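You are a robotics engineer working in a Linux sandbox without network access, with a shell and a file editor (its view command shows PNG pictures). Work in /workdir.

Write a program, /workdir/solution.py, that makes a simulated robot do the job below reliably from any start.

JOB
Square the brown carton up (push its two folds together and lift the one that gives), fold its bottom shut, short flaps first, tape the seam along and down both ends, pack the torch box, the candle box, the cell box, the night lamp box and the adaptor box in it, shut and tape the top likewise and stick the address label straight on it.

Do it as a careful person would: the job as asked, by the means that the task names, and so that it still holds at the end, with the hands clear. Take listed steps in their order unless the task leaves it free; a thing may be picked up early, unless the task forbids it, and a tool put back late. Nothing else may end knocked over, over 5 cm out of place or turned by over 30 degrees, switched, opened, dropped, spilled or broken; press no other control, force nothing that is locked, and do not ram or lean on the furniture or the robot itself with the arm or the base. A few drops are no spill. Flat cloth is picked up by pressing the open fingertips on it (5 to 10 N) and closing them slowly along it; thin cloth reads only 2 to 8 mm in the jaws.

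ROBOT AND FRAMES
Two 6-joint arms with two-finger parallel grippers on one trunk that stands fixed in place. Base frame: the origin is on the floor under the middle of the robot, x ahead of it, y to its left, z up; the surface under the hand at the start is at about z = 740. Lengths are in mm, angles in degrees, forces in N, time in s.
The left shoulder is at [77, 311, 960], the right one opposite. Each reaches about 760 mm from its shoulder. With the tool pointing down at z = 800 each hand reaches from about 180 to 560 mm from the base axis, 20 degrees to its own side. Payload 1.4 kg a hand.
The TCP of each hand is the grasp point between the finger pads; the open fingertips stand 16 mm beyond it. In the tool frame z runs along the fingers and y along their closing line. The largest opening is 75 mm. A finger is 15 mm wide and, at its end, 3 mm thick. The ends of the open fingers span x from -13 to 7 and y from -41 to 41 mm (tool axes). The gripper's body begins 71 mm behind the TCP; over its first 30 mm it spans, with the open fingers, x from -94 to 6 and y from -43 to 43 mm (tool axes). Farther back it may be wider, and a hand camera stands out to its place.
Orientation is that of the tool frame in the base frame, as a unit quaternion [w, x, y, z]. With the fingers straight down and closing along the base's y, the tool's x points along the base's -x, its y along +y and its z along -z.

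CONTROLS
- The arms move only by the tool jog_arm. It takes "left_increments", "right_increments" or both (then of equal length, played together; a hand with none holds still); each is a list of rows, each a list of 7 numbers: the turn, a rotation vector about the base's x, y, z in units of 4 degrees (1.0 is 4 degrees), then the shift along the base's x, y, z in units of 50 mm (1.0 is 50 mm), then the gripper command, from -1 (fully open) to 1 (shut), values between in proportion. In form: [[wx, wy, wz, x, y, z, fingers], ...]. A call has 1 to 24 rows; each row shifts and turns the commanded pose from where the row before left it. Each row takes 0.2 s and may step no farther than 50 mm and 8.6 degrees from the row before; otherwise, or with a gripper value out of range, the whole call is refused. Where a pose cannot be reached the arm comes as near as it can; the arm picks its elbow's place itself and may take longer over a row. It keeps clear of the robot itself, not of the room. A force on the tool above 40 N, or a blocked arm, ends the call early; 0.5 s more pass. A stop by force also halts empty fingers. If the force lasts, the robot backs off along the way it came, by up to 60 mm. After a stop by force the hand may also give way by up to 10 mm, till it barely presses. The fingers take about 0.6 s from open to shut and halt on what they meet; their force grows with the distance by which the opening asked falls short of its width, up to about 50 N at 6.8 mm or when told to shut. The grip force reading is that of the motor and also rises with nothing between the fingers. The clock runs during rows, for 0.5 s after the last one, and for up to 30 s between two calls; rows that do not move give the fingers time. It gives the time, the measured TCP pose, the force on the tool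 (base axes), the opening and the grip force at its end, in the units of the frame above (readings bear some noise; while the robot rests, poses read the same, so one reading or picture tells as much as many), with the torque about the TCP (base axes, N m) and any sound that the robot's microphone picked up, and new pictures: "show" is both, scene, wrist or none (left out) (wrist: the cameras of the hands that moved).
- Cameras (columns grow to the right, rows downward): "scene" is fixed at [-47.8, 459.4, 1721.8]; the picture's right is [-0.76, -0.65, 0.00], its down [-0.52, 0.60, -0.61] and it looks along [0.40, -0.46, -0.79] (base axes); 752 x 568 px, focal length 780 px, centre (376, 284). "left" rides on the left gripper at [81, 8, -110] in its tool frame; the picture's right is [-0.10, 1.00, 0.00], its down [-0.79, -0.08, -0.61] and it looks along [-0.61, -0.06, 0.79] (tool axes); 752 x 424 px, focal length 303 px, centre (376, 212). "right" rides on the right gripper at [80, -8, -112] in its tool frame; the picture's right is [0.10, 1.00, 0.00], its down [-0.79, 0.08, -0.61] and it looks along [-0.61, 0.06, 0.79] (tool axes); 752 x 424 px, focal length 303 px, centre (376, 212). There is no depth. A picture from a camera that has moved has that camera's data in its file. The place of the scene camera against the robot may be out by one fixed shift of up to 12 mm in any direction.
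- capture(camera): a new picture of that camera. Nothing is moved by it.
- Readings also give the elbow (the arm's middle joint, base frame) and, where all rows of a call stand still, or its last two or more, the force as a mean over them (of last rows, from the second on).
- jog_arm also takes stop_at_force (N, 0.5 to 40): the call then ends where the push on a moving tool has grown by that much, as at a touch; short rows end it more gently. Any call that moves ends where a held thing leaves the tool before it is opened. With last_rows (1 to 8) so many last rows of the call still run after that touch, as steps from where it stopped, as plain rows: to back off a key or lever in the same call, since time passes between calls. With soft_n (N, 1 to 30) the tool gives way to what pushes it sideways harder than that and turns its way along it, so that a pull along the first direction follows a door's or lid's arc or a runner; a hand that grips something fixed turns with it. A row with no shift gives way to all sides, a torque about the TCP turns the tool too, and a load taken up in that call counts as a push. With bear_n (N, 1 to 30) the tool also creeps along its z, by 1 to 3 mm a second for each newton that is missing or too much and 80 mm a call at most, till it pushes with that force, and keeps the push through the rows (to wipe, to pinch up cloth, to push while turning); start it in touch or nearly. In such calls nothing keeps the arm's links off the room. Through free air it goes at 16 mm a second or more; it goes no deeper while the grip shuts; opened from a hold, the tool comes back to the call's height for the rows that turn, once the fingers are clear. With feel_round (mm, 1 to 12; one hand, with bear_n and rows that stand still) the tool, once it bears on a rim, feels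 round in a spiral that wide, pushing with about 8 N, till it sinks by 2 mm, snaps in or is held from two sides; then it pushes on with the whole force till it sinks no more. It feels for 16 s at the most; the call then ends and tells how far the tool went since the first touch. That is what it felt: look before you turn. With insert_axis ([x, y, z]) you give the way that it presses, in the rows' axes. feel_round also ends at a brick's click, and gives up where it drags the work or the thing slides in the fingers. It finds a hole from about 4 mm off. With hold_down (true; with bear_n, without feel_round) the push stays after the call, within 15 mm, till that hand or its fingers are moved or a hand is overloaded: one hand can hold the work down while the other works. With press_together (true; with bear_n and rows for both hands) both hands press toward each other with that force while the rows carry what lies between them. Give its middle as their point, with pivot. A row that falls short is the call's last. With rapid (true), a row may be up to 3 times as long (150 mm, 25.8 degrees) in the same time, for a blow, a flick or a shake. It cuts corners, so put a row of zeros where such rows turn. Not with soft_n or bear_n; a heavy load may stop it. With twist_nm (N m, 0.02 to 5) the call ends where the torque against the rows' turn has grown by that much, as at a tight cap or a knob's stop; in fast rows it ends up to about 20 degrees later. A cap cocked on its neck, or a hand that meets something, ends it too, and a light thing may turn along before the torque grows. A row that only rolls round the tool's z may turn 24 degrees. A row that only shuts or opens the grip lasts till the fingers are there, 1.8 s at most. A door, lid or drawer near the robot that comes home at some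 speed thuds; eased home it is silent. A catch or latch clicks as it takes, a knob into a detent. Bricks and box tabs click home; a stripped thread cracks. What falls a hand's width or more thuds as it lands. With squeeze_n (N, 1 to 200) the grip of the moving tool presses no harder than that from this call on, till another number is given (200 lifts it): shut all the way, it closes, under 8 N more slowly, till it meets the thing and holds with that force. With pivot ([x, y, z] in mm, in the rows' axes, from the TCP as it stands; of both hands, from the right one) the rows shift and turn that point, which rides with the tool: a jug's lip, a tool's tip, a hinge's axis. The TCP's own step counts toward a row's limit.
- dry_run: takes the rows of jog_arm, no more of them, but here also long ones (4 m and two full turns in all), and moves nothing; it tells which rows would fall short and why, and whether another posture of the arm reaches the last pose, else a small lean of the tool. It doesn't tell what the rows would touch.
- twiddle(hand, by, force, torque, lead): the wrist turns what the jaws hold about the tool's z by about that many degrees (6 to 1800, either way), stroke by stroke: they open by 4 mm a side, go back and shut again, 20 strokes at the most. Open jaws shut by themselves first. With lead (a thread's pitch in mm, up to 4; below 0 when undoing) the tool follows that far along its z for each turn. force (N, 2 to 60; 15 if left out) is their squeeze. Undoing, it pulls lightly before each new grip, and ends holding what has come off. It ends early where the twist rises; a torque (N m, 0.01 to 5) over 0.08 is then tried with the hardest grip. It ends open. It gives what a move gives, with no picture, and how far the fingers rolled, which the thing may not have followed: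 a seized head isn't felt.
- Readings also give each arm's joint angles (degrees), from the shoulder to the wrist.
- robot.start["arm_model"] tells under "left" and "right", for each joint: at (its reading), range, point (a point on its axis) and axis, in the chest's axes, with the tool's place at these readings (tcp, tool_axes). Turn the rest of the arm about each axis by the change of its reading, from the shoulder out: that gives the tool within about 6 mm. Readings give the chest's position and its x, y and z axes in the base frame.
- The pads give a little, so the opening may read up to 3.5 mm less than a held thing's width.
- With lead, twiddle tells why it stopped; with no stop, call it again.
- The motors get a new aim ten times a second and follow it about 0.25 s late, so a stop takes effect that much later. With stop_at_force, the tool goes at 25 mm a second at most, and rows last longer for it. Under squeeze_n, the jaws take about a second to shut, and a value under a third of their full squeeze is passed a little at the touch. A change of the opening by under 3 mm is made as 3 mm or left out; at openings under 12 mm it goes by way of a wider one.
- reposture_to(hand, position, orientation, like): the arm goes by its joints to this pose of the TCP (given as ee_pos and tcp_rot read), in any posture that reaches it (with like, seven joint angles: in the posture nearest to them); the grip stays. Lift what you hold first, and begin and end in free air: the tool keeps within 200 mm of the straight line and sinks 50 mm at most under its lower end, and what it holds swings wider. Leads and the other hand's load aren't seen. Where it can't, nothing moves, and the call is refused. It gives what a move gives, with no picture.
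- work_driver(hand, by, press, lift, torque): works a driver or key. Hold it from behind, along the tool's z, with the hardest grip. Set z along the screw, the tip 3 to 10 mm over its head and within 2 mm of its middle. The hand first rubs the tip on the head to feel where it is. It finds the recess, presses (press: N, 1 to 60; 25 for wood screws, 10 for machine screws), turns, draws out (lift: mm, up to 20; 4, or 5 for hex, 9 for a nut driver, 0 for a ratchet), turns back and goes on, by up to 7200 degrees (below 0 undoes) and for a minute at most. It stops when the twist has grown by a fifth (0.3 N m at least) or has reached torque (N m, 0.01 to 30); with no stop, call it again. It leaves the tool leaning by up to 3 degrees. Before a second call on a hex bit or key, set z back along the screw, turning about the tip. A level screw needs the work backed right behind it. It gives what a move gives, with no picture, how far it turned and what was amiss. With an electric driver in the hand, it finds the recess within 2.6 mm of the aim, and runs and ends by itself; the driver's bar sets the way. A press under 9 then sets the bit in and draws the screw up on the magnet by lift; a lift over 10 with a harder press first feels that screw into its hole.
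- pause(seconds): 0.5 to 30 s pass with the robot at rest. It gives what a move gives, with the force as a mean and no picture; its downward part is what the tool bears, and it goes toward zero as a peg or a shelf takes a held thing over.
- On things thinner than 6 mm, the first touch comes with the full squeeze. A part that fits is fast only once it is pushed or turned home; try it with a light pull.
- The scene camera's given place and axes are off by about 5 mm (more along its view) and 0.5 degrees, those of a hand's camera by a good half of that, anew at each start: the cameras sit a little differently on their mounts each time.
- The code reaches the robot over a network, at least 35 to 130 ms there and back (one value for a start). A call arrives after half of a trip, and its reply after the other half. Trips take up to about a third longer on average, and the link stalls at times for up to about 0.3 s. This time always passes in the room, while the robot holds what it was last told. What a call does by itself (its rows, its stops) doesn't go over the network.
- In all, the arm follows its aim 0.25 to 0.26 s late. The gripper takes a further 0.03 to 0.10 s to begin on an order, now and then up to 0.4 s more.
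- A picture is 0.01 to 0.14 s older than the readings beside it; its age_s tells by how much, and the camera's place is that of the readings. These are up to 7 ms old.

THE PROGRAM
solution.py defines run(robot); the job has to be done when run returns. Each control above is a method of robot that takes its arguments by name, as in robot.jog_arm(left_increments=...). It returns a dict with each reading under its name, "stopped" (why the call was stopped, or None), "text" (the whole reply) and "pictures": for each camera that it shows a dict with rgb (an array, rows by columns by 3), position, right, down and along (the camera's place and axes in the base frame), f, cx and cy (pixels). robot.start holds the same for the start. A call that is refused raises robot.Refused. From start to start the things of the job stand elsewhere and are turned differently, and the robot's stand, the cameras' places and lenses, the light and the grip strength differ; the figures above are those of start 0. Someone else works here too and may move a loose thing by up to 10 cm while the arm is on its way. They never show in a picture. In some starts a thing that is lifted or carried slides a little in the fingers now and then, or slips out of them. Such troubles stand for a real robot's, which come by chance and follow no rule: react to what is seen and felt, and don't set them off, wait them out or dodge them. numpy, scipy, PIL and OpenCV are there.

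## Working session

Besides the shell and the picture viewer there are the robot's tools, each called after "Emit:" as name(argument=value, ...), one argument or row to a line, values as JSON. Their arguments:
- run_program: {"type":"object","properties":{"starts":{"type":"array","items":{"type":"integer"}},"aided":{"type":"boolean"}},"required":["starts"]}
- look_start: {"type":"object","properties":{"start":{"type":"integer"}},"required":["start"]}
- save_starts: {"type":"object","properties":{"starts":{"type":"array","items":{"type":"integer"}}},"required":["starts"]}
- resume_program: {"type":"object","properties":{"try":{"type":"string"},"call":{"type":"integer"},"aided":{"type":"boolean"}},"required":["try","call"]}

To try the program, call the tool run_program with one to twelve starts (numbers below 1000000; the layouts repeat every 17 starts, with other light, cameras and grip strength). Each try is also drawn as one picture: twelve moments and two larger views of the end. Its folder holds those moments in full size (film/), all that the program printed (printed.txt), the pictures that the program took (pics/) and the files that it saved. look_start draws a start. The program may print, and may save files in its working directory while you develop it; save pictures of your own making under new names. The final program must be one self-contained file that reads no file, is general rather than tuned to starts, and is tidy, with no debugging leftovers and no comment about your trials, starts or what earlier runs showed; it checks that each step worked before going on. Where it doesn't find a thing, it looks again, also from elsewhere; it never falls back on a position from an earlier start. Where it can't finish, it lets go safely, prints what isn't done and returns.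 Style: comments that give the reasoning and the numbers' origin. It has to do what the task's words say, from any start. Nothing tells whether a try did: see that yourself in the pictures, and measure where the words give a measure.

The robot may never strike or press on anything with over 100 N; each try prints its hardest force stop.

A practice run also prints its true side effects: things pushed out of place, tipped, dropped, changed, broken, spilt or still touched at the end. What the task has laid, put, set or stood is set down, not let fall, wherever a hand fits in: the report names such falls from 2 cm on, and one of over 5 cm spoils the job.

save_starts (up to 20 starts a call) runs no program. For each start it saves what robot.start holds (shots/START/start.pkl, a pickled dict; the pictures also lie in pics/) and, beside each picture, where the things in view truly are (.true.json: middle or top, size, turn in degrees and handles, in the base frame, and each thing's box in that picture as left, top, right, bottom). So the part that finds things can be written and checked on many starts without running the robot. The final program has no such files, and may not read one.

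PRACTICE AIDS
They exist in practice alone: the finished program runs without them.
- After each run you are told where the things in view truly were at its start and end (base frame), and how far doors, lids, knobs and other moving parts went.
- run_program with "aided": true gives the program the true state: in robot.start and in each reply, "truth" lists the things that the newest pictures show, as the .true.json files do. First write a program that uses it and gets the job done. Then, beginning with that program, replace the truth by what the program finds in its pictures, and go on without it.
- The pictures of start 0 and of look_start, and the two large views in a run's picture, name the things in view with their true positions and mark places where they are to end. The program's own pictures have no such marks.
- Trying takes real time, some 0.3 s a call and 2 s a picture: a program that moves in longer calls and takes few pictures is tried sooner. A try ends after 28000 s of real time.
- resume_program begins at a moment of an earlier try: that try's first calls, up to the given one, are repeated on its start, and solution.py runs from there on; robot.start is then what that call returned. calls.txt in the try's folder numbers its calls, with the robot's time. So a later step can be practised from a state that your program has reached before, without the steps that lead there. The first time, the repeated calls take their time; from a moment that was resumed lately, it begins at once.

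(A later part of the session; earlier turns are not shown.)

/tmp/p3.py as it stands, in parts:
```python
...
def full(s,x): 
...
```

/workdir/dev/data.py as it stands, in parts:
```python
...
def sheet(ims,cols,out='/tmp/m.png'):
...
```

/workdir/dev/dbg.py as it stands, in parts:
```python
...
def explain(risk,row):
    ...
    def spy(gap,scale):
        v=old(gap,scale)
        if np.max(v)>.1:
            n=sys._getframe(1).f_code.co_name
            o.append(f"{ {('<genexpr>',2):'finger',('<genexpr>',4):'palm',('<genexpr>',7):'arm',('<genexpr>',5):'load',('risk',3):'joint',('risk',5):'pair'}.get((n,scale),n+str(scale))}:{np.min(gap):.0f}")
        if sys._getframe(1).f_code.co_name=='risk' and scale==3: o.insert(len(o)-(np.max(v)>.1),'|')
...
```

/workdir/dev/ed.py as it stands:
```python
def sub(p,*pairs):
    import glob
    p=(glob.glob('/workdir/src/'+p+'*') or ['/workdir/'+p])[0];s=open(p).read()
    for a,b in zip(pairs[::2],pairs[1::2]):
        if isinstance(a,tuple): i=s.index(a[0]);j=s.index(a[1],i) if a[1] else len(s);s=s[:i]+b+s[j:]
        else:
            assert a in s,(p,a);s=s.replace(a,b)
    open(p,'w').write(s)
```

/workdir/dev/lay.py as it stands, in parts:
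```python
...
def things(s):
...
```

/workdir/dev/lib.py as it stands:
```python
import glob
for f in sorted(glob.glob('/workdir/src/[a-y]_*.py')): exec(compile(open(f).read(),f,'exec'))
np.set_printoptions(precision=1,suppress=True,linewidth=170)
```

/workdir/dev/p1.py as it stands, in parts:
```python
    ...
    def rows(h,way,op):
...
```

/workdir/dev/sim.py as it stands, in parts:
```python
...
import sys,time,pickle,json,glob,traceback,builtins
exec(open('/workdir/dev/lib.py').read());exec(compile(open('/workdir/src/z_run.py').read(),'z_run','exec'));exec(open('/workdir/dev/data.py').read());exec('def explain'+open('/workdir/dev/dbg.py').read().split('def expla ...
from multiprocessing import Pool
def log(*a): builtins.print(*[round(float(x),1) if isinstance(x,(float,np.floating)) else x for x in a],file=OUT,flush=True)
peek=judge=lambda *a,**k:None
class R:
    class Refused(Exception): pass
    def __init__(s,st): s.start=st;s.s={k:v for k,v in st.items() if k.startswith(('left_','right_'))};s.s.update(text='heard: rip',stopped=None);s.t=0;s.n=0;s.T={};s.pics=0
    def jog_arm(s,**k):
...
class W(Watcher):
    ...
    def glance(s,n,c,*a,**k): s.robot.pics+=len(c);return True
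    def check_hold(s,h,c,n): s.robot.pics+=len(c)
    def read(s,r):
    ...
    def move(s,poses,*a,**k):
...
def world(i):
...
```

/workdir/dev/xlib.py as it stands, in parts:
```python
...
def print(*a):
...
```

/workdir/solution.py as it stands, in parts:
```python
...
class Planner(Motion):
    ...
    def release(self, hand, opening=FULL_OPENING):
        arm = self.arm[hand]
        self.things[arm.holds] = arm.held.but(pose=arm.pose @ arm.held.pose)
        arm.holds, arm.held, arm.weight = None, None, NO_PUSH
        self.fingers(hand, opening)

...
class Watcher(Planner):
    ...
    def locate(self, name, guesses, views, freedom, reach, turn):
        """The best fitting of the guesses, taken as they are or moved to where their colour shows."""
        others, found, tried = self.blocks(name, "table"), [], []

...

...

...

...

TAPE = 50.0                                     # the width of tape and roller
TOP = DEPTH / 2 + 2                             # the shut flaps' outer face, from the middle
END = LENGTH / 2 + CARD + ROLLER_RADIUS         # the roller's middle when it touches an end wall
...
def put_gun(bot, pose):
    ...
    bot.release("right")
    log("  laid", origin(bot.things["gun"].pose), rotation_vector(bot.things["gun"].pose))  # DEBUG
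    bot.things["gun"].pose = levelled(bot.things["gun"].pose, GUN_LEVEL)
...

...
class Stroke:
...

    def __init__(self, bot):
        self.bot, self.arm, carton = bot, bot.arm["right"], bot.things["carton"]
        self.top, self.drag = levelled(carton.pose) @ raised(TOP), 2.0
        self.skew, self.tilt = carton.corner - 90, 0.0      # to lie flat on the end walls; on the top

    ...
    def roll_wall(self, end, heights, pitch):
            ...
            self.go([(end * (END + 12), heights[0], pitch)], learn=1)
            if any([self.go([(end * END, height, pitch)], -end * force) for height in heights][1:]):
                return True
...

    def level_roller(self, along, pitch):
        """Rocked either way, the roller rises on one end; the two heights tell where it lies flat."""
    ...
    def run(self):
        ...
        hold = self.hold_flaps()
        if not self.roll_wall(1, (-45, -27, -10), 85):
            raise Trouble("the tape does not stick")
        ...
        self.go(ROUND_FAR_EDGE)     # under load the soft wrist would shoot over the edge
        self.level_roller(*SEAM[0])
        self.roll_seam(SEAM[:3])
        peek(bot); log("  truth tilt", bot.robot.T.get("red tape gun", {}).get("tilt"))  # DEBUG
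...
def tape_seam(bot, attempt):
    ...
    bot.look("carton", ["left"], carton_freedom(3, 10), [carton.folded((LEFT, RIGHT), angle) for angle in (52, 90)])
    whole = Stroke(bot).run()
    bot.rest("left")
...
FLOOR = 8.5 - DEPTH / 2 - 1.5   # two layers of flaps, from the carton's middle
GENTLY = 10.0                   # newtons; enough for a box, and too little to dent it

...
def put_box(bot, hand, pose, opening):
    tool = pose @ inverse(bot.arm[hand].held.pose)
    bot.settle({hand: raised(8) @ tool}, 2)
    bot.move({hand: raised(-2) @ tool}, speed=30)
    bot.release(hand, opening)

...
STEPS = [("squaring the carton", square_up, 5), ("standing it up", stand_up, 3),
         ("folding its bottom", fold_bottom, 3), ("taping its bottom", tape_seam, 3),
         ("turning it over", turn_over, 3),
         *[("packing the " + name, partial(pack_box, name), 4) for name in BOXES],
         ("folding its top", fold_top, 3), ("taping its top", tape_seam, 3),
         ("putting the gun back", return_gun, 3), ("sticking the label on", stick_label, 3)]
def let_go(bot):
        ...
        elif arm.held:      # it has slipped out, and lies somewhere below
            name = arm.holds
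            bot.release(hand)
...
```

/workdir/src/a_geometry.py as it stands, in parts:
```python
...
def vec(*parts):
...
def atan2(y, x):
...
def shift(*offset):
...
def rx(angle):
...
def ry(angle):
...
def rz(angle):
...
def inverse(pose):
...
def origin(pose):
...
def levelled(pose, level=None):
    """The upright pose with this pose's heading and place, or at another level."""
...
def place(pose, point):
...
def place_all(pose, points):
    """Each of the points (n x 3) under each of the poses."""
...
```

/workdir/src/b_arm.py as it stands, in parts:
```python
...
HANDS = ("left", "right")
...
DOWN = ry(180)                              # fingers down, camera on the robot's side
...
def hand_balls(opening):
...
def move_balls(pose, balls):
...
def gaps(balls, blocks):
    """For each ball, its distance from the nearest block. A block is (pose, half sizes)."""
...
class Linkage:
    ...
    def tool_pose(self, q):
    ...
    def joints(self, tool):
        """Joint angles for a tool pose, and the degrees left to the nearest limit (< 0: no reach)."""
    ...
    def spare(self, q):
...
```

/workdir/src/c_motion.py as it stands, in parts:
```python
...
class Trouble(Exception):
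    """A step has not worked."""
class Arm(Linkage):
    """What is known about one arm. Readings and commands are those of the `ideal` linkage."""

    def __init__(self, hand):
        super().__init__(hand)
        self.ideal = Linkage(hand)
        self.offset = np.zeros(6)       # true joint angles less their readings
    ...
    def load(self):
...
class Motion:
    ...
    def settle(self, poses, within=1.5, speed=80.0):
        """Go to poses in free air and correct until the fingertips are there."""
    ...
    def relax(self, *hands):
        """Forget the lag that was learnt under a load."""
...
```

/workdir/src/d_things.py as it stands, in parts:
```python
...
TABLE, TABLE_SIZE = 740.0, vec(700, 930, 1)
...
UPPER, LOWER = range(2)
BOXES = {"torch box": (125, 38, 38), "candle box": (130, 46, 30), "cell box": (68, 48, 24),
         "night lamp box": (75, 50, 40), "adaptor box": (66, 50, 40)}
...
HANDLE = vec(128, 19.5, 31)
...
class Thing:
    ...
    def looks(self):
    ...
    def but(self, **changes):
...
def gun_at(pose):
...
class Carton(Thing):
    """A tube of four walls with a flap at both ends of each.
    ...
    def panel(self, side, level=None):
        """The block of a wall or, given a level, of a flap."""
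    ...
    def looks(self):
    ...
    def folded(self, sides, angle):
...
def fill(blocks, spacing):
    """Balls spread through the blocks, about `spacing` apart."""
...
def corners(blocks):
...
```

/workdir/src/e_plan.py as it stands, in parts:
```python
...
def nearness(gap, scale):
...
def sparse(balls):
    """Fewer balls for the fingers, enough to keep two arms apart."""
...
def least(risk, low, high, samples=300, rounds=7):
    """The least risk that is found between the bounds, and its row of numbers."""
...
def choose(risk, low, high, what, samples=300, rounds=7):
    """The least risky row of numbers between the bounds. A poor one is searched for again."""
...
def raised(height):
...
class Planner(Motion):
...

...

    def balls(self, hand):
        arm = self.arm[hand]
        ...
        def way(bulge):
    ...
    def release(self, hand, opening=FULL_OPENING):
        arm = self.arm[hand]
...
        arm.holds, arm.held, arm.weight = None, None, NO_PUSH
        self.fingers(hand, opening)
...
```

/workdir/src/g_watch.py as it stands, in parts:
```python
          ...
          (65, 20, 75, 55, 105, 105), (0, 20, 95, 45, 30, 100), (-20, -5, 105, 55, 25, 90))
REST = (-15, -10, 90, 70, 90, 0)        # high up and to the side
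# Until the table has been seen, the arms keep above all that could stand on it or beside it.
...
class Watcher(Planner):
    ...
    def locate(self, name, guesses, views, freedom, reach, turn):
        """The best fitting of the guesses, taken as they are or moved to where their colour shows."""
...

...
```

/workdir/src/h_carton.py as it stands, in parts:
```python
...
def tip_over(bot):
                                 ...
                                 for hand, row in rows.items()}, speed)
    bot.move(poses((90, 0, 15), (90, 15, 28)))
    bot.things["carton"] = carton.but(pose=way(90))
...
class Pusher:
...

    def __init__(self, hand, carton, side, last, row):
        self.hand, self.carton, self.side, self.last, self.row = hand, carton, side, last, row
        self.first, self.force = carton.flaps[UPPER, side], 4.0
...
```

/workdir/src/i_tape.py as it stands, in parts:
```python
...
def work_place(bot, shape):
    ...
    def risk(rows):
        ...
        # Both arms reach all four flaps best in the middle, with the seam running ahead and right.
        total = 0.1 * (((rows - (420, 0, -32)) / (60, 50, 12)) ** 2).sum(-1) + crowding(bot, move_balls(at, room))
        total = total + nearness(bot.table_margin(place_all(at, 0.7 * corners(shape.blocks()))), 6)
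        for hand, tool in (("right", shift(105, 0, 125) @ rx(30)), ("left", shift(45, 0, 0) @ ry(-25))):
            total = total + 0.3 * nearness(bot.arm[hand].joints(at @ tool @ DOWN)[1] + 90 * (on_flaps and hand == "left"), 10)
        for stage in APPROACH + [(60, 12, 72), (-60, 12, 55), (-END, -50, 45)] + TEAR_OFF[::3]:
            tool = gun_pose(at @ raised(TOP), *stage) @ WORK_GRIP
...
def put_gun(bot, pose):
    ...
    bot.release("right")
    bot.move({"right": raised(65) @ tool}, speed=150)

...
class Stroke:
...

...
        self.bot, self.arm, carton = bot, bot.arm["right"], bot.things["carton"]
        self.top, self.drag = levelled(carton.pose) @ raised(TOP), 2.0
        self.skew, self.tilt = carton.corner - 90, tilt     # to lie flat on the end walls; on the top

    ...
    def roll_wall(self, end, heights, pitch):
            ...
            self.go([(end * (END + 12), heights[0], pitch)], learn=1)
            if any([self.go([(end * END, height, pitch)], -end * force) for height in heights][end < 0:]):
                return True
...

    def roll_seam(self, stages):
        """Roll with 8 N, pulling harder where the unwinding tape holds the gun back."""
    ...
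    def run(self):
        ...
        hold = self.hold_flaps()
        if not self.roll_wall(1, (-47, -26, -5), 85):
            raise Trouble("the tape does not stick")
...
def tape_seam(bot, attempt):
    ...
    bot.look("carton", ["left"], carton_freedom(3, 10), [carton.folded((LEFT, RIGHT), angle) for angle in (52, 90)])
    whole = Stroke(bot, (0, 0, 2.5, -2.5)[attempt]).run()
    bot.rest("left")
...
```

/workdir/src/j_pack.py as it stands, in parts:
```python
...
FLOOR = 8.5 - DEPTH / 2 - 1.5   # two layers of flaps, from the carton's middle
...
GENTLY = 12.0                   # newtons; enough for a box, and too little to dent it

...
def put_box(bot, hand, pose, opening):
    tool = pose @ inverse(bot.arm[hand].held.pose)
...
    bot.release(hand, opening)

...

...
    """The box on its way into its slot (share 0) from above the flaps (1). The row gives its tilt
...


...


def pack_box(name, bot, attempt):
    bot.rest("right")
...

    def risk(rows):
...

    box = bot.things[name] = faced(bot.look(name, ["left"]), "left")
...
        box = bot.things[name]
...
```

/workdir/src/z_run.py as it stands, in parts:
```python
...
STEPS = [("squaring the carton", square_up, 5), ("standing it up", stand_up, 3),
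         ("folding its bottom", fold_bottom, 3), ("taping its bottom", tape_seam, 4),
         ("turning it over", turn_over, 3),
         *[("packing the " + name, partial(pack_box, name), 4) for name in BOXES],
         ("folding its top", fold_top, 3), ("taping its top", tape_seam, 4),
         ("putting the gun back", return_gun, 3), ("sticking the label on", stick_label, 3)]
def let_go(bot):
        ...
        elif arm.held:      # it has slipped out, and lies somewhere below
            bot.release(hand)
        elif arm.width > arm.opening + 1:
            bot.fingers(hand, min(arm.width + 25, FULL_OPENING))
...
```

View /tmp/m.png

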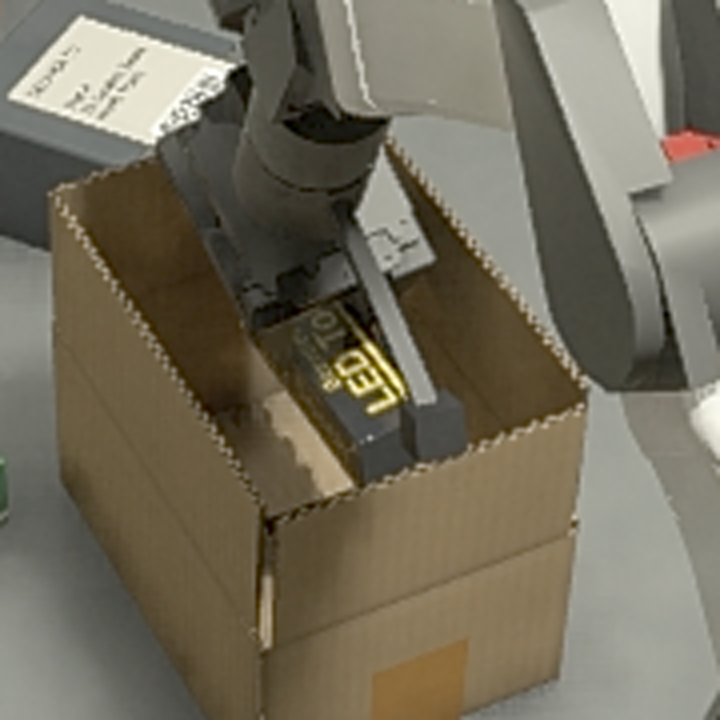

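```bash
cd /workdir && export OMP_NUM_THREADS=1 OPENBLAS_NUM_THREADS=1 && cat > /tmp/e.py <<'E'
exec(open('/workdir/dev/ed.py').read())
s=open('/workdir/src/j_pack.py').read()
s=s[:s.index('def way_in')]+'''def way_in(carton, box, row, share):
    """The box on its way into its slot (share 0) from above the flaps (1). The row gives its tilt
    toward the middle, then how far ahead and how pitched it is at three points of the way."""
    along, across, level = SLOTS[box.name]
    weights = [np.interp(share, (0, 0.25, 0.5, 1), point) for point in np.eye(4)[1:]]
    middle = vec(along + row[..., 1:4] @ weights, across * (1 - share),
                 FLOOR + level + box.size[2] / 2 + (200 - level) * share)
    return levelled(carton.pose) @ shift(middle) @ rx(row[..., 0] * np.sign(across)) @ ry(-row[..., 4:] @ weights)


def way_in_risk(bot, box, grip, rows):
    """From palm to camera the hand is nearly as long as the carton. Brushing a wall does no harm,
    but nothing may come down on the rim."""
    carton, opening = bot.things["carton"], box.size[1] + RELEASE
    rim = [(pose @ raised(half[2]), half * (1, 1, 0)) for pose, half in (carton.panel(side, UPPER) for side in range(4))]
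    total, steps = 0.03 * ((rows / (8, 40, 40, 40, 25, 25, 25)) ** 2).sum(-1), []
    for share in np.linspace(0, 1, 13):
        at = way_in(carton, box, rows, share)
        balls = np.concatenate([move_balls(at @ grip, sparse(hand_balls(opening))),
                                move_balls(at, vec(*corners(box.parts).T, 0))], -2)
        steps.append(nearness(gaps(balls, rim).min(-1) - 4, 6) + 0.5 * nearness(gaps(balls, carton.blocks()[1::3]).min(-1), 3)
                     + 0.5 * nearness(gaps(balls, carton.blocks()[::3]).min(-1), 3))
        if share in (0, 1):
            total = total + bot.risk({"left": at @ grip}, opening, bot.blocks("carton", box.name))
    return total + np.max(steps, 0) + np.mean(steps, 0)


def pack_box(name, bot, attempt):
    bot.rest("right")
    left, low, high = bot.arm["left"], (0, -20, -30, -40, -20, -25, -25), (12, 20, 30, 40, 20, 25, 25)

    def risk(rows):
        grip = box_grip(box, *rows.T[:2])
        return (0.15 * (rows[:, 0] / 30) ** 2 + way_in_risk(bot, box, grip, rows[:, 2:])
                + bot.risk({"left": box.pose @ grip}, span(box), bot.blocks(name)))

    box = bot.things[name] = faced(bot.look(name, ["left"]), "left")
    bounds = (-0.27 * box.size[0], -15) + low, (0.27 * box.size[0], 42) + high
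    if least(risk, *bounds)[0] > 1.0:
        move_box(bot, name, fill(bot.things["carton"].blocks(), 110))
        box = bot.things[name]
    pick_box(bot, "left", name, box_grip(box, *choose(risk, *bounds, "pack the " + name)[:2]))
    held = left.held

    def tools(row, *shares):
        return [way_in(bot.things["carton"], box, row, share) @ inverse(held.pose) for share in shares]

    bot.travel("left", tools(np.zeros(7), 1)[0], 180)
    bot.check_hold("left", CAMERA_ERRORS, 10)
    if not bot.glance("carton", CAMERA_ERRORS, carton_freedom(1, 3, 0)):
        bot.look("carton", ["right"], carton_freedom(1, 10, 0))
        bot.rest("right")
    row = choose(partial(way_in_risk, bot, box, inverse(held.pose)), low, high, "pack the " + name)
    bot.move({"left": tools(row, 1)}, learn=0.8)
    bot.move({"left": tools(row, 0.85, 0.7)}, learn=0.6)
    bot.move({"left": tools(row, 0.5, 0.25)})
    put_box(bot, "left", way_in(bot.things["carton"], box, row, 0), box.size[1] + RELEASE)
    del bot.things[name]
    bot.relax("left")
    bot.move({"left": tools(row, 0.25, 0.5, 0.75, 1)}, speed=100)
    peek(bot, "left"); log("  slot", *[(n[:3], place(inverse(bot.robot.G @ bot.things["carton"].pose), t["centre"]).round(), t["tilt"]) for n, t in bot.robot.T.items() if n == name])  # DEBUG


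'''
open('/workdir/src/j_pack.py','w').write(s)
sub('j_','GENTLY = 10.0 ','RELEASE = 8.0                   # there is room for the fingers to open by this much\nGENTLY = 12.0 ',
'''    bot.settle({hand: raised(8) @ tool}, 2)
    bot.move({hand: raised(-2) @ tool}, speed=30)
''','''    bot.settle({hand: raised(12) @ tool}, 2.5)
    bot.move({hand: raised(-3) @ tool}, speed=30)
    if origin(bot.arm[hand].pose - tool)[2] > 12:
        raise Trouble("the %s does not go down" % bot.arm[hand].holds)
''')
sub('e_','''        self.things[arm.holds] = arm.held.but(pose=arm.pose @ arm.held.pose)
''','''        self.things[arm.holds] = arm.held.but(pose=levelled(arm.pose @ arm.held.pose, origin(self.picked_from)[2]))
''','''    def balls(self, hand):''','''    def carried(self):
        return [(arm.pose @ pose, half) for arm in self.arm.values() if arm.held for pose, half in arm.held.blocks()]

    def balls(self, hand):''')
sub('g_','others, found, tried = self.blocks(name, "table"), [], []','others, found, tried = self.blocks(name, "table") + self.carried(), [], []')
sub('z_',('            name = arm.holds','        elif arm.width >'),'            bot.release(hand)\n')
sub('i_',('    log("  laid"','    bot.move({"right": raised(65)'),'',('    def level_roller','    def roll_seam'),'','        self.level_roller(*SEAM[0])\n','','TAPE = 50.0                                     # the width of tape and roller\n','',
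'def __init__(self, bot):','def __init__(self, bot, tilt):','carton.corner - 90, 0.0 ','carton.corner - 90, tilt','Stroke(bot).run()','Stroke(bot, (0, 0, 2.5, -2.5)[attempt]).run()',
'(-45, -27, -10), 85','(-47, -26, -5), 85','''for height in heights][1:]):''','''for height in heights][end < 0:]):''')
sub('z_','("taping its bottom", tape_seam, 3)','("taping its bottom", tape_seam, 4)','("taping its top", tape_seam, 3)','("taping its top", tape_seam, 4)')
s=open('/workdir/dev/sim.py').read().replace("s.t=0;s.n=0;","s.t=0;s.n=0;s.T={};");open('/workdir/dev/sim.py','w').write(s)
E
python /tmp/e.py; cat > /tmp/g.py <<'E'
__name__='x'
exec(open('/workdir/dev/sim.py').read())
b=world(5);pts=corners([ (shift(435,-5,840)@rz(-35),vec(115,80,100))])
for q in [REST,(-15,-10,90,70,125,0),(-5,-15,90,70,125,0),(-5,-15,90,70,125,-20),(-5,-15,90,70,125,20),(-10,-15,90,75,120,-10),(-10,-15,90,75,130,0)]:
  for h in HANDS:
    T=b.arm[h].tool_pose(vec(*q));l=place_all(inverse(T@b.cameras[h].mount),pts);l=l[:,:2]/l[:,2:]
    print(q,h,origin(T),b.in_sight(h,T,0,pts,[]),b.in_sight(h,T,75,pts,[]),l.min(0),l.max(0))
E
python /tmp/g.py; timeout 500 python dev/sim.py 5,16 --to 10 --over 9;grep -A1 "pack the\|reach the" /tmp/sim_5.txt | cut -c1-150
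```

```text
(-15, -10, 90, 70, 90, 0) left [ 337.3  374.3 1091.5] 0.125 0.125 [-4.3 -2.2] [-1.  -0.2]
(-15, -10, 90, 70, 90, 0) right [ 337.3 -374.3 1091.5] 0.25 0.25 [ 0.8 -2.1] [ 4.1 -0.2]
(-15, -10, 90, 70, 125, 0) left [ 298.1  462.5 1117.6] 0.0 0.0 [-65.1  -2.8] [13.3  3.7]
(-15, -10, 90, 70, 125, 0) right [ 298.1 -462.5 1117.6] 0.0 0.0 [-13.7  -0.6] [5.  4.4]
(-5, -15, 90, 70, 125, 0) left [ 308.   417.5 1138.9] 0.0 0.0 [-100.1  -33. ] [11.9  1.9]
(-5, -15, 90, 70, 125, 0) right [ 308.  -417.5 1138.9] 0.0 0.0 [-35.2 -17.1] [49.5  0.6]
(-5, -15, 90, 70, 125, -20) left [ 304.2  429.5 1147.5] 0.0 0.0 [-7.5 -0.2] [-1.5  1.8]
(-5, -15, 90, 70, 125, -20) right [ 304.2 -429.5 1147.5] 0.0 0.0 [ 1.3 -0.2] [7.  2.2]
(-5, -15, 90, 70, 125, 20) left [ 316.2  405.8 1133.4] 0.0 0.0 [-9.8 -5.5] [14.9  5.6]
(-5, -15, 90, 70, 125, 20) right [ 316.2 -405.8 1133.4] 0.0 0.0 [-5.2 -2.1] [5.3 3.4]
(-10, -15, 90, 75, 120, -10) left [ 283.1  430.5 1129.2] 0.0 0.0 [-11.6  -1. ] [-1.8  1.3]
(-10, -15, 90, 75, 120, -10) right [ 283.1 -430.5 1129.2] 0.0 0.0 [ 1.5 -1. ] [10.2  2. ]
(-10, -15, 90, 75, 130, 0) left [ 273.2  446.1 1140. ] 0.0 0.0 [-16.4 -29.4] [104.6   7.1]
(-10, -15, 90, 75, 130, 0) right [ 273.2 -446.1 1140. ] 0.0 0.0 [-48.1  -1.6] [ 3.6 11.5]
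5 ok sim 500s calls 253 pics 92 cpu 63s 
     fold the flaps  risk 1.24 (| | | | | | risk0.05:0 | | palm:9 | | palm:9 risk2:4) 
     !! IK tip_over 354 left [ 18.   68.9  13.8  59.6  35.3 -17.7] -7.8 
     pack the cell box  risk 1.10 (way_in_risk6:3 way_in_risk3:6 | way_in_risk6:4 way_in_risk6:10 way_in_risk6:12 | |) 
     pack the cell box  risk 1.04 (way_in_risk6:3 way_in_risk3:6 | way_in_risk6:4 way_in_risk6:10 way_in_risk6:12 |) 
     !! IK pack_box 146 left [ 40.4  77.3  13.8  92.9 101.8   4. ] -12.1 
     !! IK pack_box 150 left [ 40.4  77.3  13.8  92.9 101.8   4. ] -12.1 
     !! IK pack_box 146 left [36.7 69.3 13.8 89.  78.5  1.1] -9.1 
     !! IK pack_box 150 left [36.7 69.3 13.8 89.  78.5  1.1] -9.1 
     !! IK pack_box 146 left [ 41.2  70.2  13.8  81.9 101.8   1.2] -12.9 
     !! IK pack_box 150 left [ 41.2  70.2  13.8  81.9 101.8   1.2] -12.9
16 ok sim 548s calls 282 pics 98 cpu 77s 
     fold the flaps  risk 2.44 (| | joint:6 | | | | risk0.05:0 risk0.05:0 | | palm:7 | | finger:4 palm:7 risk2:2 risk0) 
     !! IK leave_flaps 483 right [ 24.2  57.5  19.4  82.6  62.6 -31.4] -0.6 
     turn the carton over  risk 2.01 (| | | | | finger:-3 |) 
     !! IK tip_over 354 left [ 19.7  68.2  13.8  55.2  47.3 -15.2] -8.1 
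     !! IK pack_box 146 left [34.5 73.4 13.8 72.8 79.9  2.8] -7.6 
     !! IK pack_box 150 left [34.5 73.4 13.8 72.8 79.9  2.8] -7.6 
     pack the cell box  risk 2.82 (way_in_risk6:1 way_in_risk3:-3 | way_in_risk6:-4 way_in_risk3:0 way_in_risk6:7 way_in_) 
     pack the cell box  risk 2.72 (way_in_risk6:1 way_in_risk3:-3 | way_in_risk6:-4 way_in_risk3:0 way_in_risk6:7 way_in_) 
     pack the night lamp box  risk 1.18 (way_in_risk6:2 way_in_risk3:4 | way_in_risk6:4 way_in_risk6:7 way_in_risk6:12 | |) 
     pack the night lamp box  risk 1.11 (way_in_risk6:2 way_in_risk3:4 | way_in_risk6:3 way_in_risk6:7 way_in_risk6:12 |) 
     !! IK pack_box 145 left [33.4 65.1 13.8 82.2 80.   1.4] -6.4 
     !! IK pack_box 146 left [34.2 69.5 13.8 83.7 80.1  1.1] -11.2 
     !! IK pack_box 150 left [34.2 69.5 13.8 83.7 80.1  1.1] -11.2 
     pack the adaptor box  risk 0.99 (way_in_risk6:8 way_in_risk3:4 | way_in_risk6:6 way_in_risk3:7 way_in_risk3:7 way_in_ri) 
     !! IK pack_box 145 left [ 39.1  66.6  13.8  77.4 102.5  -1.1] -9.3 
     !! IK pack_box 146 left [ 38.3  71.   13.8  81.6 102.4   0.1] -19.0 
     !! IK pack_box 150 left [ 38.3  71.   13.8  81.6 102.4   0.1] -19.0
  plan pack the torch box [ 33.8  38.2   9.2  -1.2 -19.8  -8.    6.1 -24.2   3.2] risk 0.60
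     why way_in_risk3:6 way_in_risk3:6 | way_in_risk6:13 way_in_risk6:13 way_in_risk3:6 way_in_risk6:12 way_in_risk6:11 way_in_risk6:13 | |
--
  plan pack the torch box [  9.2  -0.4  -7.6 -27.    7.3 -16.8  -1.8] risk 0.35
  slot
--
  plan pack the candle box [ 35.1  40.4  12.    2.2  -3.1 -21.5  16.6 -13.3   0.8] risk 0.59
     why way_in_risk3:5 | way_in_risk3:6 way_in_risk3:5 way_in_risk3:4 way_in_risk3:5 way_in_risk3:6 way_in_risk6:13 | |
--
  plan pack the candle box [ 12.    2.1  -3.4 -22.1  14.7 -11.4  -0. ] risk 0.38
  slot
--
  plan reach the cell box [ -1.   28.4  -0.1  -0.1 400.6 356.5  -0.2] risk 0.03
  by left 0
--
  plan pack the cell box [ 18.4   4.9  12.  -20.  -17.7  -8.1  -8.5  -0.3  20.3] risk 1.10
     why way_in_risk6:3 way_in_risk3:6 | way_in_risk6:4 way_in_risk6:10 way_in_risk6:12 | |
--
  plan pack the cell box [ 12.  -20.   -5.6  -4.9  -8.2   5.5  18.1] risk 1.04
     why way_in_risk6:3 way_in_risk3:6 | way_in_risk6:4 way_in_risk6:10 way_in_risk6:12 |
--
  plan pack the night lamp box [  6.7   6.4  11.4  -4.5   9.   11.9   4.  -11.   18.6] risk 0.79
     why way_in_risk6:4 | way_in_risk6:7 way_in_risk6:9 way_in_risk6:13 | |
--
  plan pack the night lamp box [11.5 -9.9 -1.  -1.1  1.6  1.5 17.5] risk 0.77
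     why way_in_risk6:4 | way_in_risk6:8 way_in_risk6:10 way_in_risk6:13 |
--
  plan reach the adaptor box [  0.2  46.9   9.7   6.2 512.5 340.2  22.7] risk 0.19
  by left 0
--
  plan pack the adaptor box [ -0.6  39.6  11.3  -2.5 -14.4 -16.3  -1.2 -25.    6.1] risk 0.53
     why way_in_risk6:13 way_in_risk3:5 way_in_risk3:7 | way_in_risk6:10 way_in_risk3:6 way_in_risk6:12 way_in_risk3:6 way_in_risk6:10 way_in_risk3:6 
--
  plan pack the adaptor box [ 11.2  -1.2 -12.  -25.8  -0.1 -25.    1.7] risk 0.52
     why way_in_risk6:13 way_in_risk3:5 way_in_risk3:7 | way_in_risk6:10 way_in_risk3:6 way_in_risk6:13 way_in_risk3:6 way_in_risk6:10 way_in_risk3:6 
```

```bash
cd /workdir && export OMP_NUM_THREADS=1 OPENBLAS_NUM_THREADS=1 && cat > /tmp/g.py <<'E'
import sys
__name__='x'
exec(open('/workdir/dev/sim.py').read());sys.modules['__main__'].W=W;sys.modules['x']=sys.modules['__main__'];OUT=sys.stdout
b=world(5);pts=corners([ (shift(425,0,830)@rz(-35),vec(115,80,90))])
for q in [(-15,-10,90,70,60,0),(-15,-10,90,70,55,-20),(-15,-10,90,75,60,-35),(-15,-10,90,75,60,35)]:
    h='right';T=b.arm[h].tool_pose(vec(*q));l=place_all(inverse(T@b.cameras[h].mount),pts);l=l[:,:2]/l[:,2:]
    print(q,h,origin(T),b.in_sight(h,T,0,pts,[]),b.in_sight(h,T,75,pts,[]),l.min(0),l.max(0))
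shape=Carton(np.eye(4));shape.flaps[LOWER]=90;shut=shape.folded(range(4),90);gun=fill(gun_at(inverse(WORK_GRIP)).blocks(),45)
for yaw in (-15,-25,-35,-45):
  print(yaw)
  for x in (360,380,400,420,440):
    o=[]
    for y in (-20,10,40,70):
        at=shift(x,y,794)@rz(yaw)
        r=sum(b.risk({"right":gun_pose(at@raised(TOP),*st)@WORK_GRIP},HANDLE[1],[],shut.but(pose=at).blocks(),{"right":gun},alone=True,margin=4) for st in APPROACH+[(60,12,72),(-60,12,55),(-END,-50,45)]+TEAR_OFF[::3])
        o.append('%5.2f L%3.0f R%3.0f'%(min(r,9),b.arm['left'].joints(at@shift(5,0,40)@DOWN)[1],b.arm['right'].joints(at@shift(105,0,125)@rx(30)@DOWN)[1]))
    print('  ',x,' | '.join(o))
E
python /tmp/g.py
```

```text
(-15, -10, 90, 70, 60, 0) right [ 348.  -291.1 1110.8] 0.25 0.25 [-0.  -1.9] [ 1.1 -0.4]
(-15, -10, 90, 70, 55, -20) right [ 350.6 -291.9 1111.4] 0.25 0.25 [ 0.  -1.5] [ 1.  -0.4]
(-15, -10, 90, 75, 60, -35) right [ 336.5 -310.6 1097.4] 0.75 0.75 [ 0.1 -1. ] [ 0.9 -0.2]
(-15, -10, 90, 75, 60, 35) right [ 337.5 -265.6 1120.2] 0.25 0.25 [-0.3 -1.9] [ 0.7 -0.5]
-15
   360  9.00 L 21 R 39 |  9.00 L 26 R 39 |  9.00 L 30 R 38 |  9.00 L 33 R 37
   380  9.00 L 17 R 35 |  9.00 L 23 R 35 |  9.00 L 27 R 34 |  9.00 L 30 R 29
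   400  9.00 L 12 R 31 |  4.22 L 19 R 30 |  0.51 L 23 R 25 |  0.23 L 27 R 13
   420  9.00 L -7 R 25 |  2.82 L 13 R 17 |  0.33 L 19 R  2 |  0.11 L 23 R -9
   440  9.00 L-12 R -1 |  1.67 L -6 R -9 |  0.25 L 13 R-12 |  0.08 L 19 R-15
-25
   360  9.00 L 21 R 47 |  9.00 L 25 R 47 |  9.00 L 29 R 47 |  9.00 L 32 R 46
   380  9.00 L 16 R 44 |  9.00 L 22 R 44 |  9.00 L 26 R 44 |  9.00 L 30 R 43
   400  1.40 L 10 R 41 |  1.04 L 18 R 41 |  1.49 L 23 R 40 |  2.77 L 26 R 38
   420  0.65 L -8 R 37 |  0.17 L 12 R 37 |  0.10 L 18 R 35 |  0.13 L 23 R 27
   440  0.42 L-13 R 32 |  0.12 L -7 R 29 |  0.04 L 12 R 21 |  0.03 L 18 R  9
-35
   360  9.00 L 20 R 54 |  9.00 L 25 R 54 |  9.00 L 29 R 53 |  9.00 L 32 R 50
   380  9.00 L 16 R 51 |  9.00 L 22 R 52 |  9.00 L 26 R 51 |  9.00 L 29 R 50
   400  2.10 L  9 R 49 |  3.61 L 17 R 49 |  5.64 L 22 R 49 |  9.00 L 26 R 48
   420  0.13 L -8 R 46 |  0.15 L 11 R 46 |  0.23 L 18 R 45 |  0.35 L 23 R 44
   440  0.05 L-13 R 43 |  0.03 L -7 R 42 |  0.03 L 12 R 41 |  0.04 L 18 R 36
-45
   360  9.00 L 20 R 51 |  9.00 L 25 R 47 |  9.00 L 29 R 44 |  9.00 L 32 R 40
   380  9.00 L 15 R 52 |  9.00 L 22 R 48 |  9.00 L 26 R 45 |  9.00 L 29 R 42
   400  1.11 L  9 R 53 |  2.04 L 17 R 49 |  3.25 L 23 R 46 |  8.67 L 26 R 43
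   420  0.09 L -9 R 53 |  0.14 L 11 R 50 |  0.21 L 18 R 47 |  0.35 L 23 R 44
   440  0.02 L-13 R 51 |  0.02 L -7 R 50 |  0.03 L 12 R 48 |  0.05 L 18 R 45
```

```bash
cd /workdir && export OMP_NUM_THREADS=1 OPENBLAS_NUM_THREADS=1 && cat > /tmp/e.py <<'E'
exec(open('/workdir/dev/ed.py').read())
sub('g_','REST = (-15, -10, 90, 70, 90, 0)        # high up and to the side','REST = (-20, -10, 90, 76, 62, -42)      # high up and to the side, looking at the middle')
sub('i_','(rows - (420, 0, -32))','(rows - (430, 40, -32))',
('        for hand, tool in (("right", shift(105','        for stage in APPROACH'),'''        for hand, tool in (("right", shift(105, 0, 125) @ rx(30)), ("left", shift(5, 0, TABLE + 90 - level))):
            total = total + 0.5 * nearness(bot.arm[hand].joints(at @ tool @ DOWN)[1], 10)
''')
sub('j_','if share in (0, 1):','if share in (0, 0.5, 1):')
sub('h_','bot.move(poses((90, 0, 15), (90, 15, 28)))','bot.move(poses((90, 0, 15), (90, 0, 28)))')
s=open('/workdir/dev/dbg.py').read().replace("if np.max(v)>.1:","if np.max(v)>.22:").replace("('risk',5):'pair'}","('risk',5):'pair',('way_in_risk',6):'rim',('way_in_risk',3):'wall'}");open('/workdir/dev/dbg.py','w').write(s)
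E
python /tmp/e.py;  timeout 570 python dev/sim.py 5,16,1,7 --over 9
```

```text
5 ok sim 722s calls 397 pics 122 cpu 84s 
     fold the flaps  risk 1.69 (| | | | | | risk0.05:0 | | | | risk2:3) 
     !! IK leave_flaps 483 right [ 30.4  60.3  13.8  84.5  65.2 -26.1] -6.7 
     !! IK tip_over 354 left [ 12.5  68.   16.3  66.5  34.1 -26.1] -3.7
16 ok sim 785s calls 420 pics 126 cpu 106s 
     fold the flaps  risk 1.15 (| | | | | | | | | |) 
     !! IK leave_flaps 483 right [ 28.9  60.9  13.8  81.8  64.8 -19.2] -7.5 
     turn the carton over  risk 2.48 (| | | | | joint:3 finger:-3 |) 
     !! IK tip_over 354 left [ 14.9  70.1  13.8  62.   36.3 -29.3] -8.4 
     pack the cell box  risk 2.99 (rim:1 wall:-3 | rim:-4 wall:0 rim:7 | | |) 
     pack the cell box  risk 2.82 (rim:2 wall:-3 | rim:-4 wall:0 rim:7 | |) 
     reach the adaptor box  risk 1.15 (risk150:-100 | | | | |) 
     pack the adaptor box  risk 1.72 (rim:4 wall:1 | rim:2 wall:4 rim:2 | | | joint:3) 
     !! IK pick_box 43 left [ 57.3  78.9  13.8  92.2 113.2 102.1] -8.4 
     pack the adaptor box  risk 1.21 (rim:4 wall:1 | rim:2 wall:3 rim:2 | |) 
     !! IK leave_flaps 483 left [17.1 66.1 13.8 91.5 53.3 -6.3] -7.0
7 0 squaring the carton: no room to reach the candle box sim 28s calls 13 pics 5 cpu 9s 
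     reach the candle box  risk 6.56 (risk10:-9 risk8:4 risk8:-7 risk150:-72 | | | | | finger:1)
1 3 taping its bottom: no room to hold the carton sim 325s calls 164 pics 38 cpu 37s 
     stand the carton  risk 1.04 (| | | | | | | |) 
     carry the carton  risk 3.96 (| joint:2 | joint:-4 refusal2:-1 | joint:3 | | | |) 
     !! IK settle 152 left [   2.5   24.9  166.4  -66.5    3.6 -119. ] -1.4 
     !! IK settle 152 left [   2.5   24.9  166.4  -66.5    3.6 -119. ] -1.4 
     !! IK settle 152 left [   2.5   24.9  166.4  -66.5    3.6 -119. ] -1.4 
     !! IK settle 152 left [   2.5   24.9  166.4  -66.5    3.6 -119. ] -1.4 
     !! IK leave_flaps 483 right [ 34.5  59.9  13.8  85.8  69.9 -21.4] -7.5 
     hold the carton  risk 4.02 (| | | | pair:-3 | | pair:-4)
```

```bash
cd /workdir; grep -n "def joints" -A28 src/b_arm.py; grep "plan stand" /tmp/sim_{1,5,16}.txt; grep -B1 -A1 "plan" /tmp/sim_7.txt | cut -c1-140 | tail -8
```

```text
86:    def joints(self, tool):
87-        """Joint angles for a tool pose, and the degrees left to the nearest limit (< 0: no reach)."""
88-        s, wrist = self.mirror, inverse(self.base) @ tool @ inverse(FLANGE)
89-        x, y, z = np.moveaxis(origin(wrist), -1, 0)
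90-        azimuth = atan2(y, x)
91-        m = rz(-azimuth) @ wrist
92-        yaw = np.degrees(np.arcsin(np.clip(m[..., 1, 0], -1, 1)))
93-        pitch = wrap(atan2(-m[..., 2, 0], m[..., 0, 0]) - 60) + 60
94-        roll = atan2(-m[..., 1, 2], m[..., 1, 1])
95-        out, up = np.hypot(x, y) - 20 - 74 * cos(pitch), z + 74 * sin(pitch)
96-        upper, fore, span = 264.0, np.hypot(245, 60), np.hypot(out, up)
97-        bend = np.degrees(np.arccos(np.clip((span**2 - upper**2 - fore**2) / (2 * upper * fore), -1, 1)))
98-        shoulder = atan2(out, up) - atan2(fore * sin(bend), upper + fore * cos(bend))
99-        elbow = bend + atan2(60, 245)
100-        q = vec(s * azimuth, shoulder, elbow, pitch + 90 - shoulder - elbow, 90 - s * yaw, s * roll)
101-        return q, self.spare(q) - np.maximum(0, span - upper - fore) / 3
102-
103-    def spare(self, q):
104-        return np.minimum(q - JOINT_LOW, JOINT_HIGH - q).min(-1)
105-
106-    def give(self, q, force, at):
107-        """How far the command has to lead the joints for the tool point `at` to push with `force`."""
108-        s, frames = self.mirror, self.links(q)
109-        point = place(frames[-1] @ FLANGE, at)
110-        axes = ((2, s), (1, 1), (1, 1), (1, 1), (2, -s), (0, s))
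111-        torque = [sign * (np.cross(f[..., :3, axis], point - origin(f)) * force).sum(-1) / 1000
112-                  for f, (axis, sign) in zip(frames, axes)]
113-        return np.degrees(vec(*torque) / STIFFNESS)
114-
/tmp/sim_1.txt:  plan stand the carton [424.4  76.3 -52.5] risk 1.04
/tmp/sim_1.txt:  plan stand the carton [423.1  76.1 -50.8] risk 0.60
/tmp/sim_1.txt:  plan stand the carton [425.   76.2 -53. ] risk 0.59
/tmp/sim_5.txt:  plan stand the carton [432.7  47.4 -34.5] risk 0.35
/tmp/sim_5.txt:  plan stand the carton [433.2  46.4 -34.6] risk 0.19
/tmp/sim_5.txt:  plan stand the carton [437.7  54.5 -33.2] risk 0.15
/tmp/sim_16.txt:  plan stand the carton [457.   53.6 -45. ] risk 0.45
/tmp/sim_16.txt:  plan stand the carton [456.2  53.6 -45. ] risk 0.43
/tmp/sim_16.txt:  plan stand the carton [456.8  52.7 -43.9] risk 0.44
  plan stand the carton [419.2  11.6 -30.9] risk 0.61
     why risk10:13 | | | | | | | |
  plan reach the torch box [  7.8  34.    1.2  -0.  354.1 192.7   4. ] risk 0.48
     why risk150:193 | | | | |
--
  width 38.0
  plan reach the candle box [ -8.   24.   -5.2  -0.6 343.3 -71.9 -31.1] risk 6.56
     why risk10:-9 risk8:4 risk8:-7 risk150:-72 | | | | | finger:1
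```

```bash
cd /workdir && export OMP_NUM_THREADS=1 OPENBLAS_NUM_THREADS=1 && cat > /tmp/e.py <<'E'
exec(open('/workdir/dev/ed.py').read())
sub('b_','''        shoulder = atan2(out, up) -''','''        lacking = np.maximum(0, self.least_bend - bend)
        bend = bend + lacking
        shoulder = atan2(out, up) -''','self.spare(q) - np.maximum(0, span','self.spare(q) - lacking - np.maximum(0, span','''
    def __init__(self, hand, ''','''
    least_bend = 0.0

    def __init__(self, hand, ''')
sub('c_','''linkage."""

''','''linkage."""

    least_bend = 12.0       # toward a pose that is out of reach, the elbow keeps off its stop

''')
E
python /tmp/e.py; cat > dev/top.py <<'E'
"""top view: python dev/top.py 7 1:3 (layout[:sim step])"""
import sys
__name__='x'
exec(open('/workdir/dev/sim.py').read());sys.modules['x']=sys.modules['__main__']
ims=[]
for a in sys.argv[1:]:
    b=pickle.load(open('/tmp/sim_%s_%s.pkl'%tuple(a.split(':')),'rb')) if ':' in a else world(int(a));im=np.full((330,520,3),255,np.uint8);P=lambda p:np.int32(np.c_[220-p[:,1]*.4,380-p[:,0]*.4])
    for x in range(200,901,100): cv2.line(im,*P(np.array([[x,600],[x,-800]])).tolist(),(225,225,225))
    for y in range(-700,501,100): cv2.line(im,*P(np.array([[0,y],[1000,y]])).tolist(),(225,225,225) if y else (150,150,150))
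    for n,t in b.things.items():
        for bl in t.blocks()+[x[1] for x in t.looks()]*(n=='table'): cv2.polylines(im,[cv2.convexHull(P(corners([bl])))],1,{'carton':(0,100,200),'gun':(0,0,255)}.get(n,(0,0,0)))
        if n in BOXES: cv2.putText(im,n[:2],(P(origin(t.pose)[None])[0]+(-7,4)).tolist(),0,.4,(255,0,0))
    cv2.putText(im,a,(5,320),0,.6,(0,0,255));ims.append(im)
sheet(ims,3)
E
python dev/top.py 1 1:2 7 16 16:6 14
```

```text
(no output)
```

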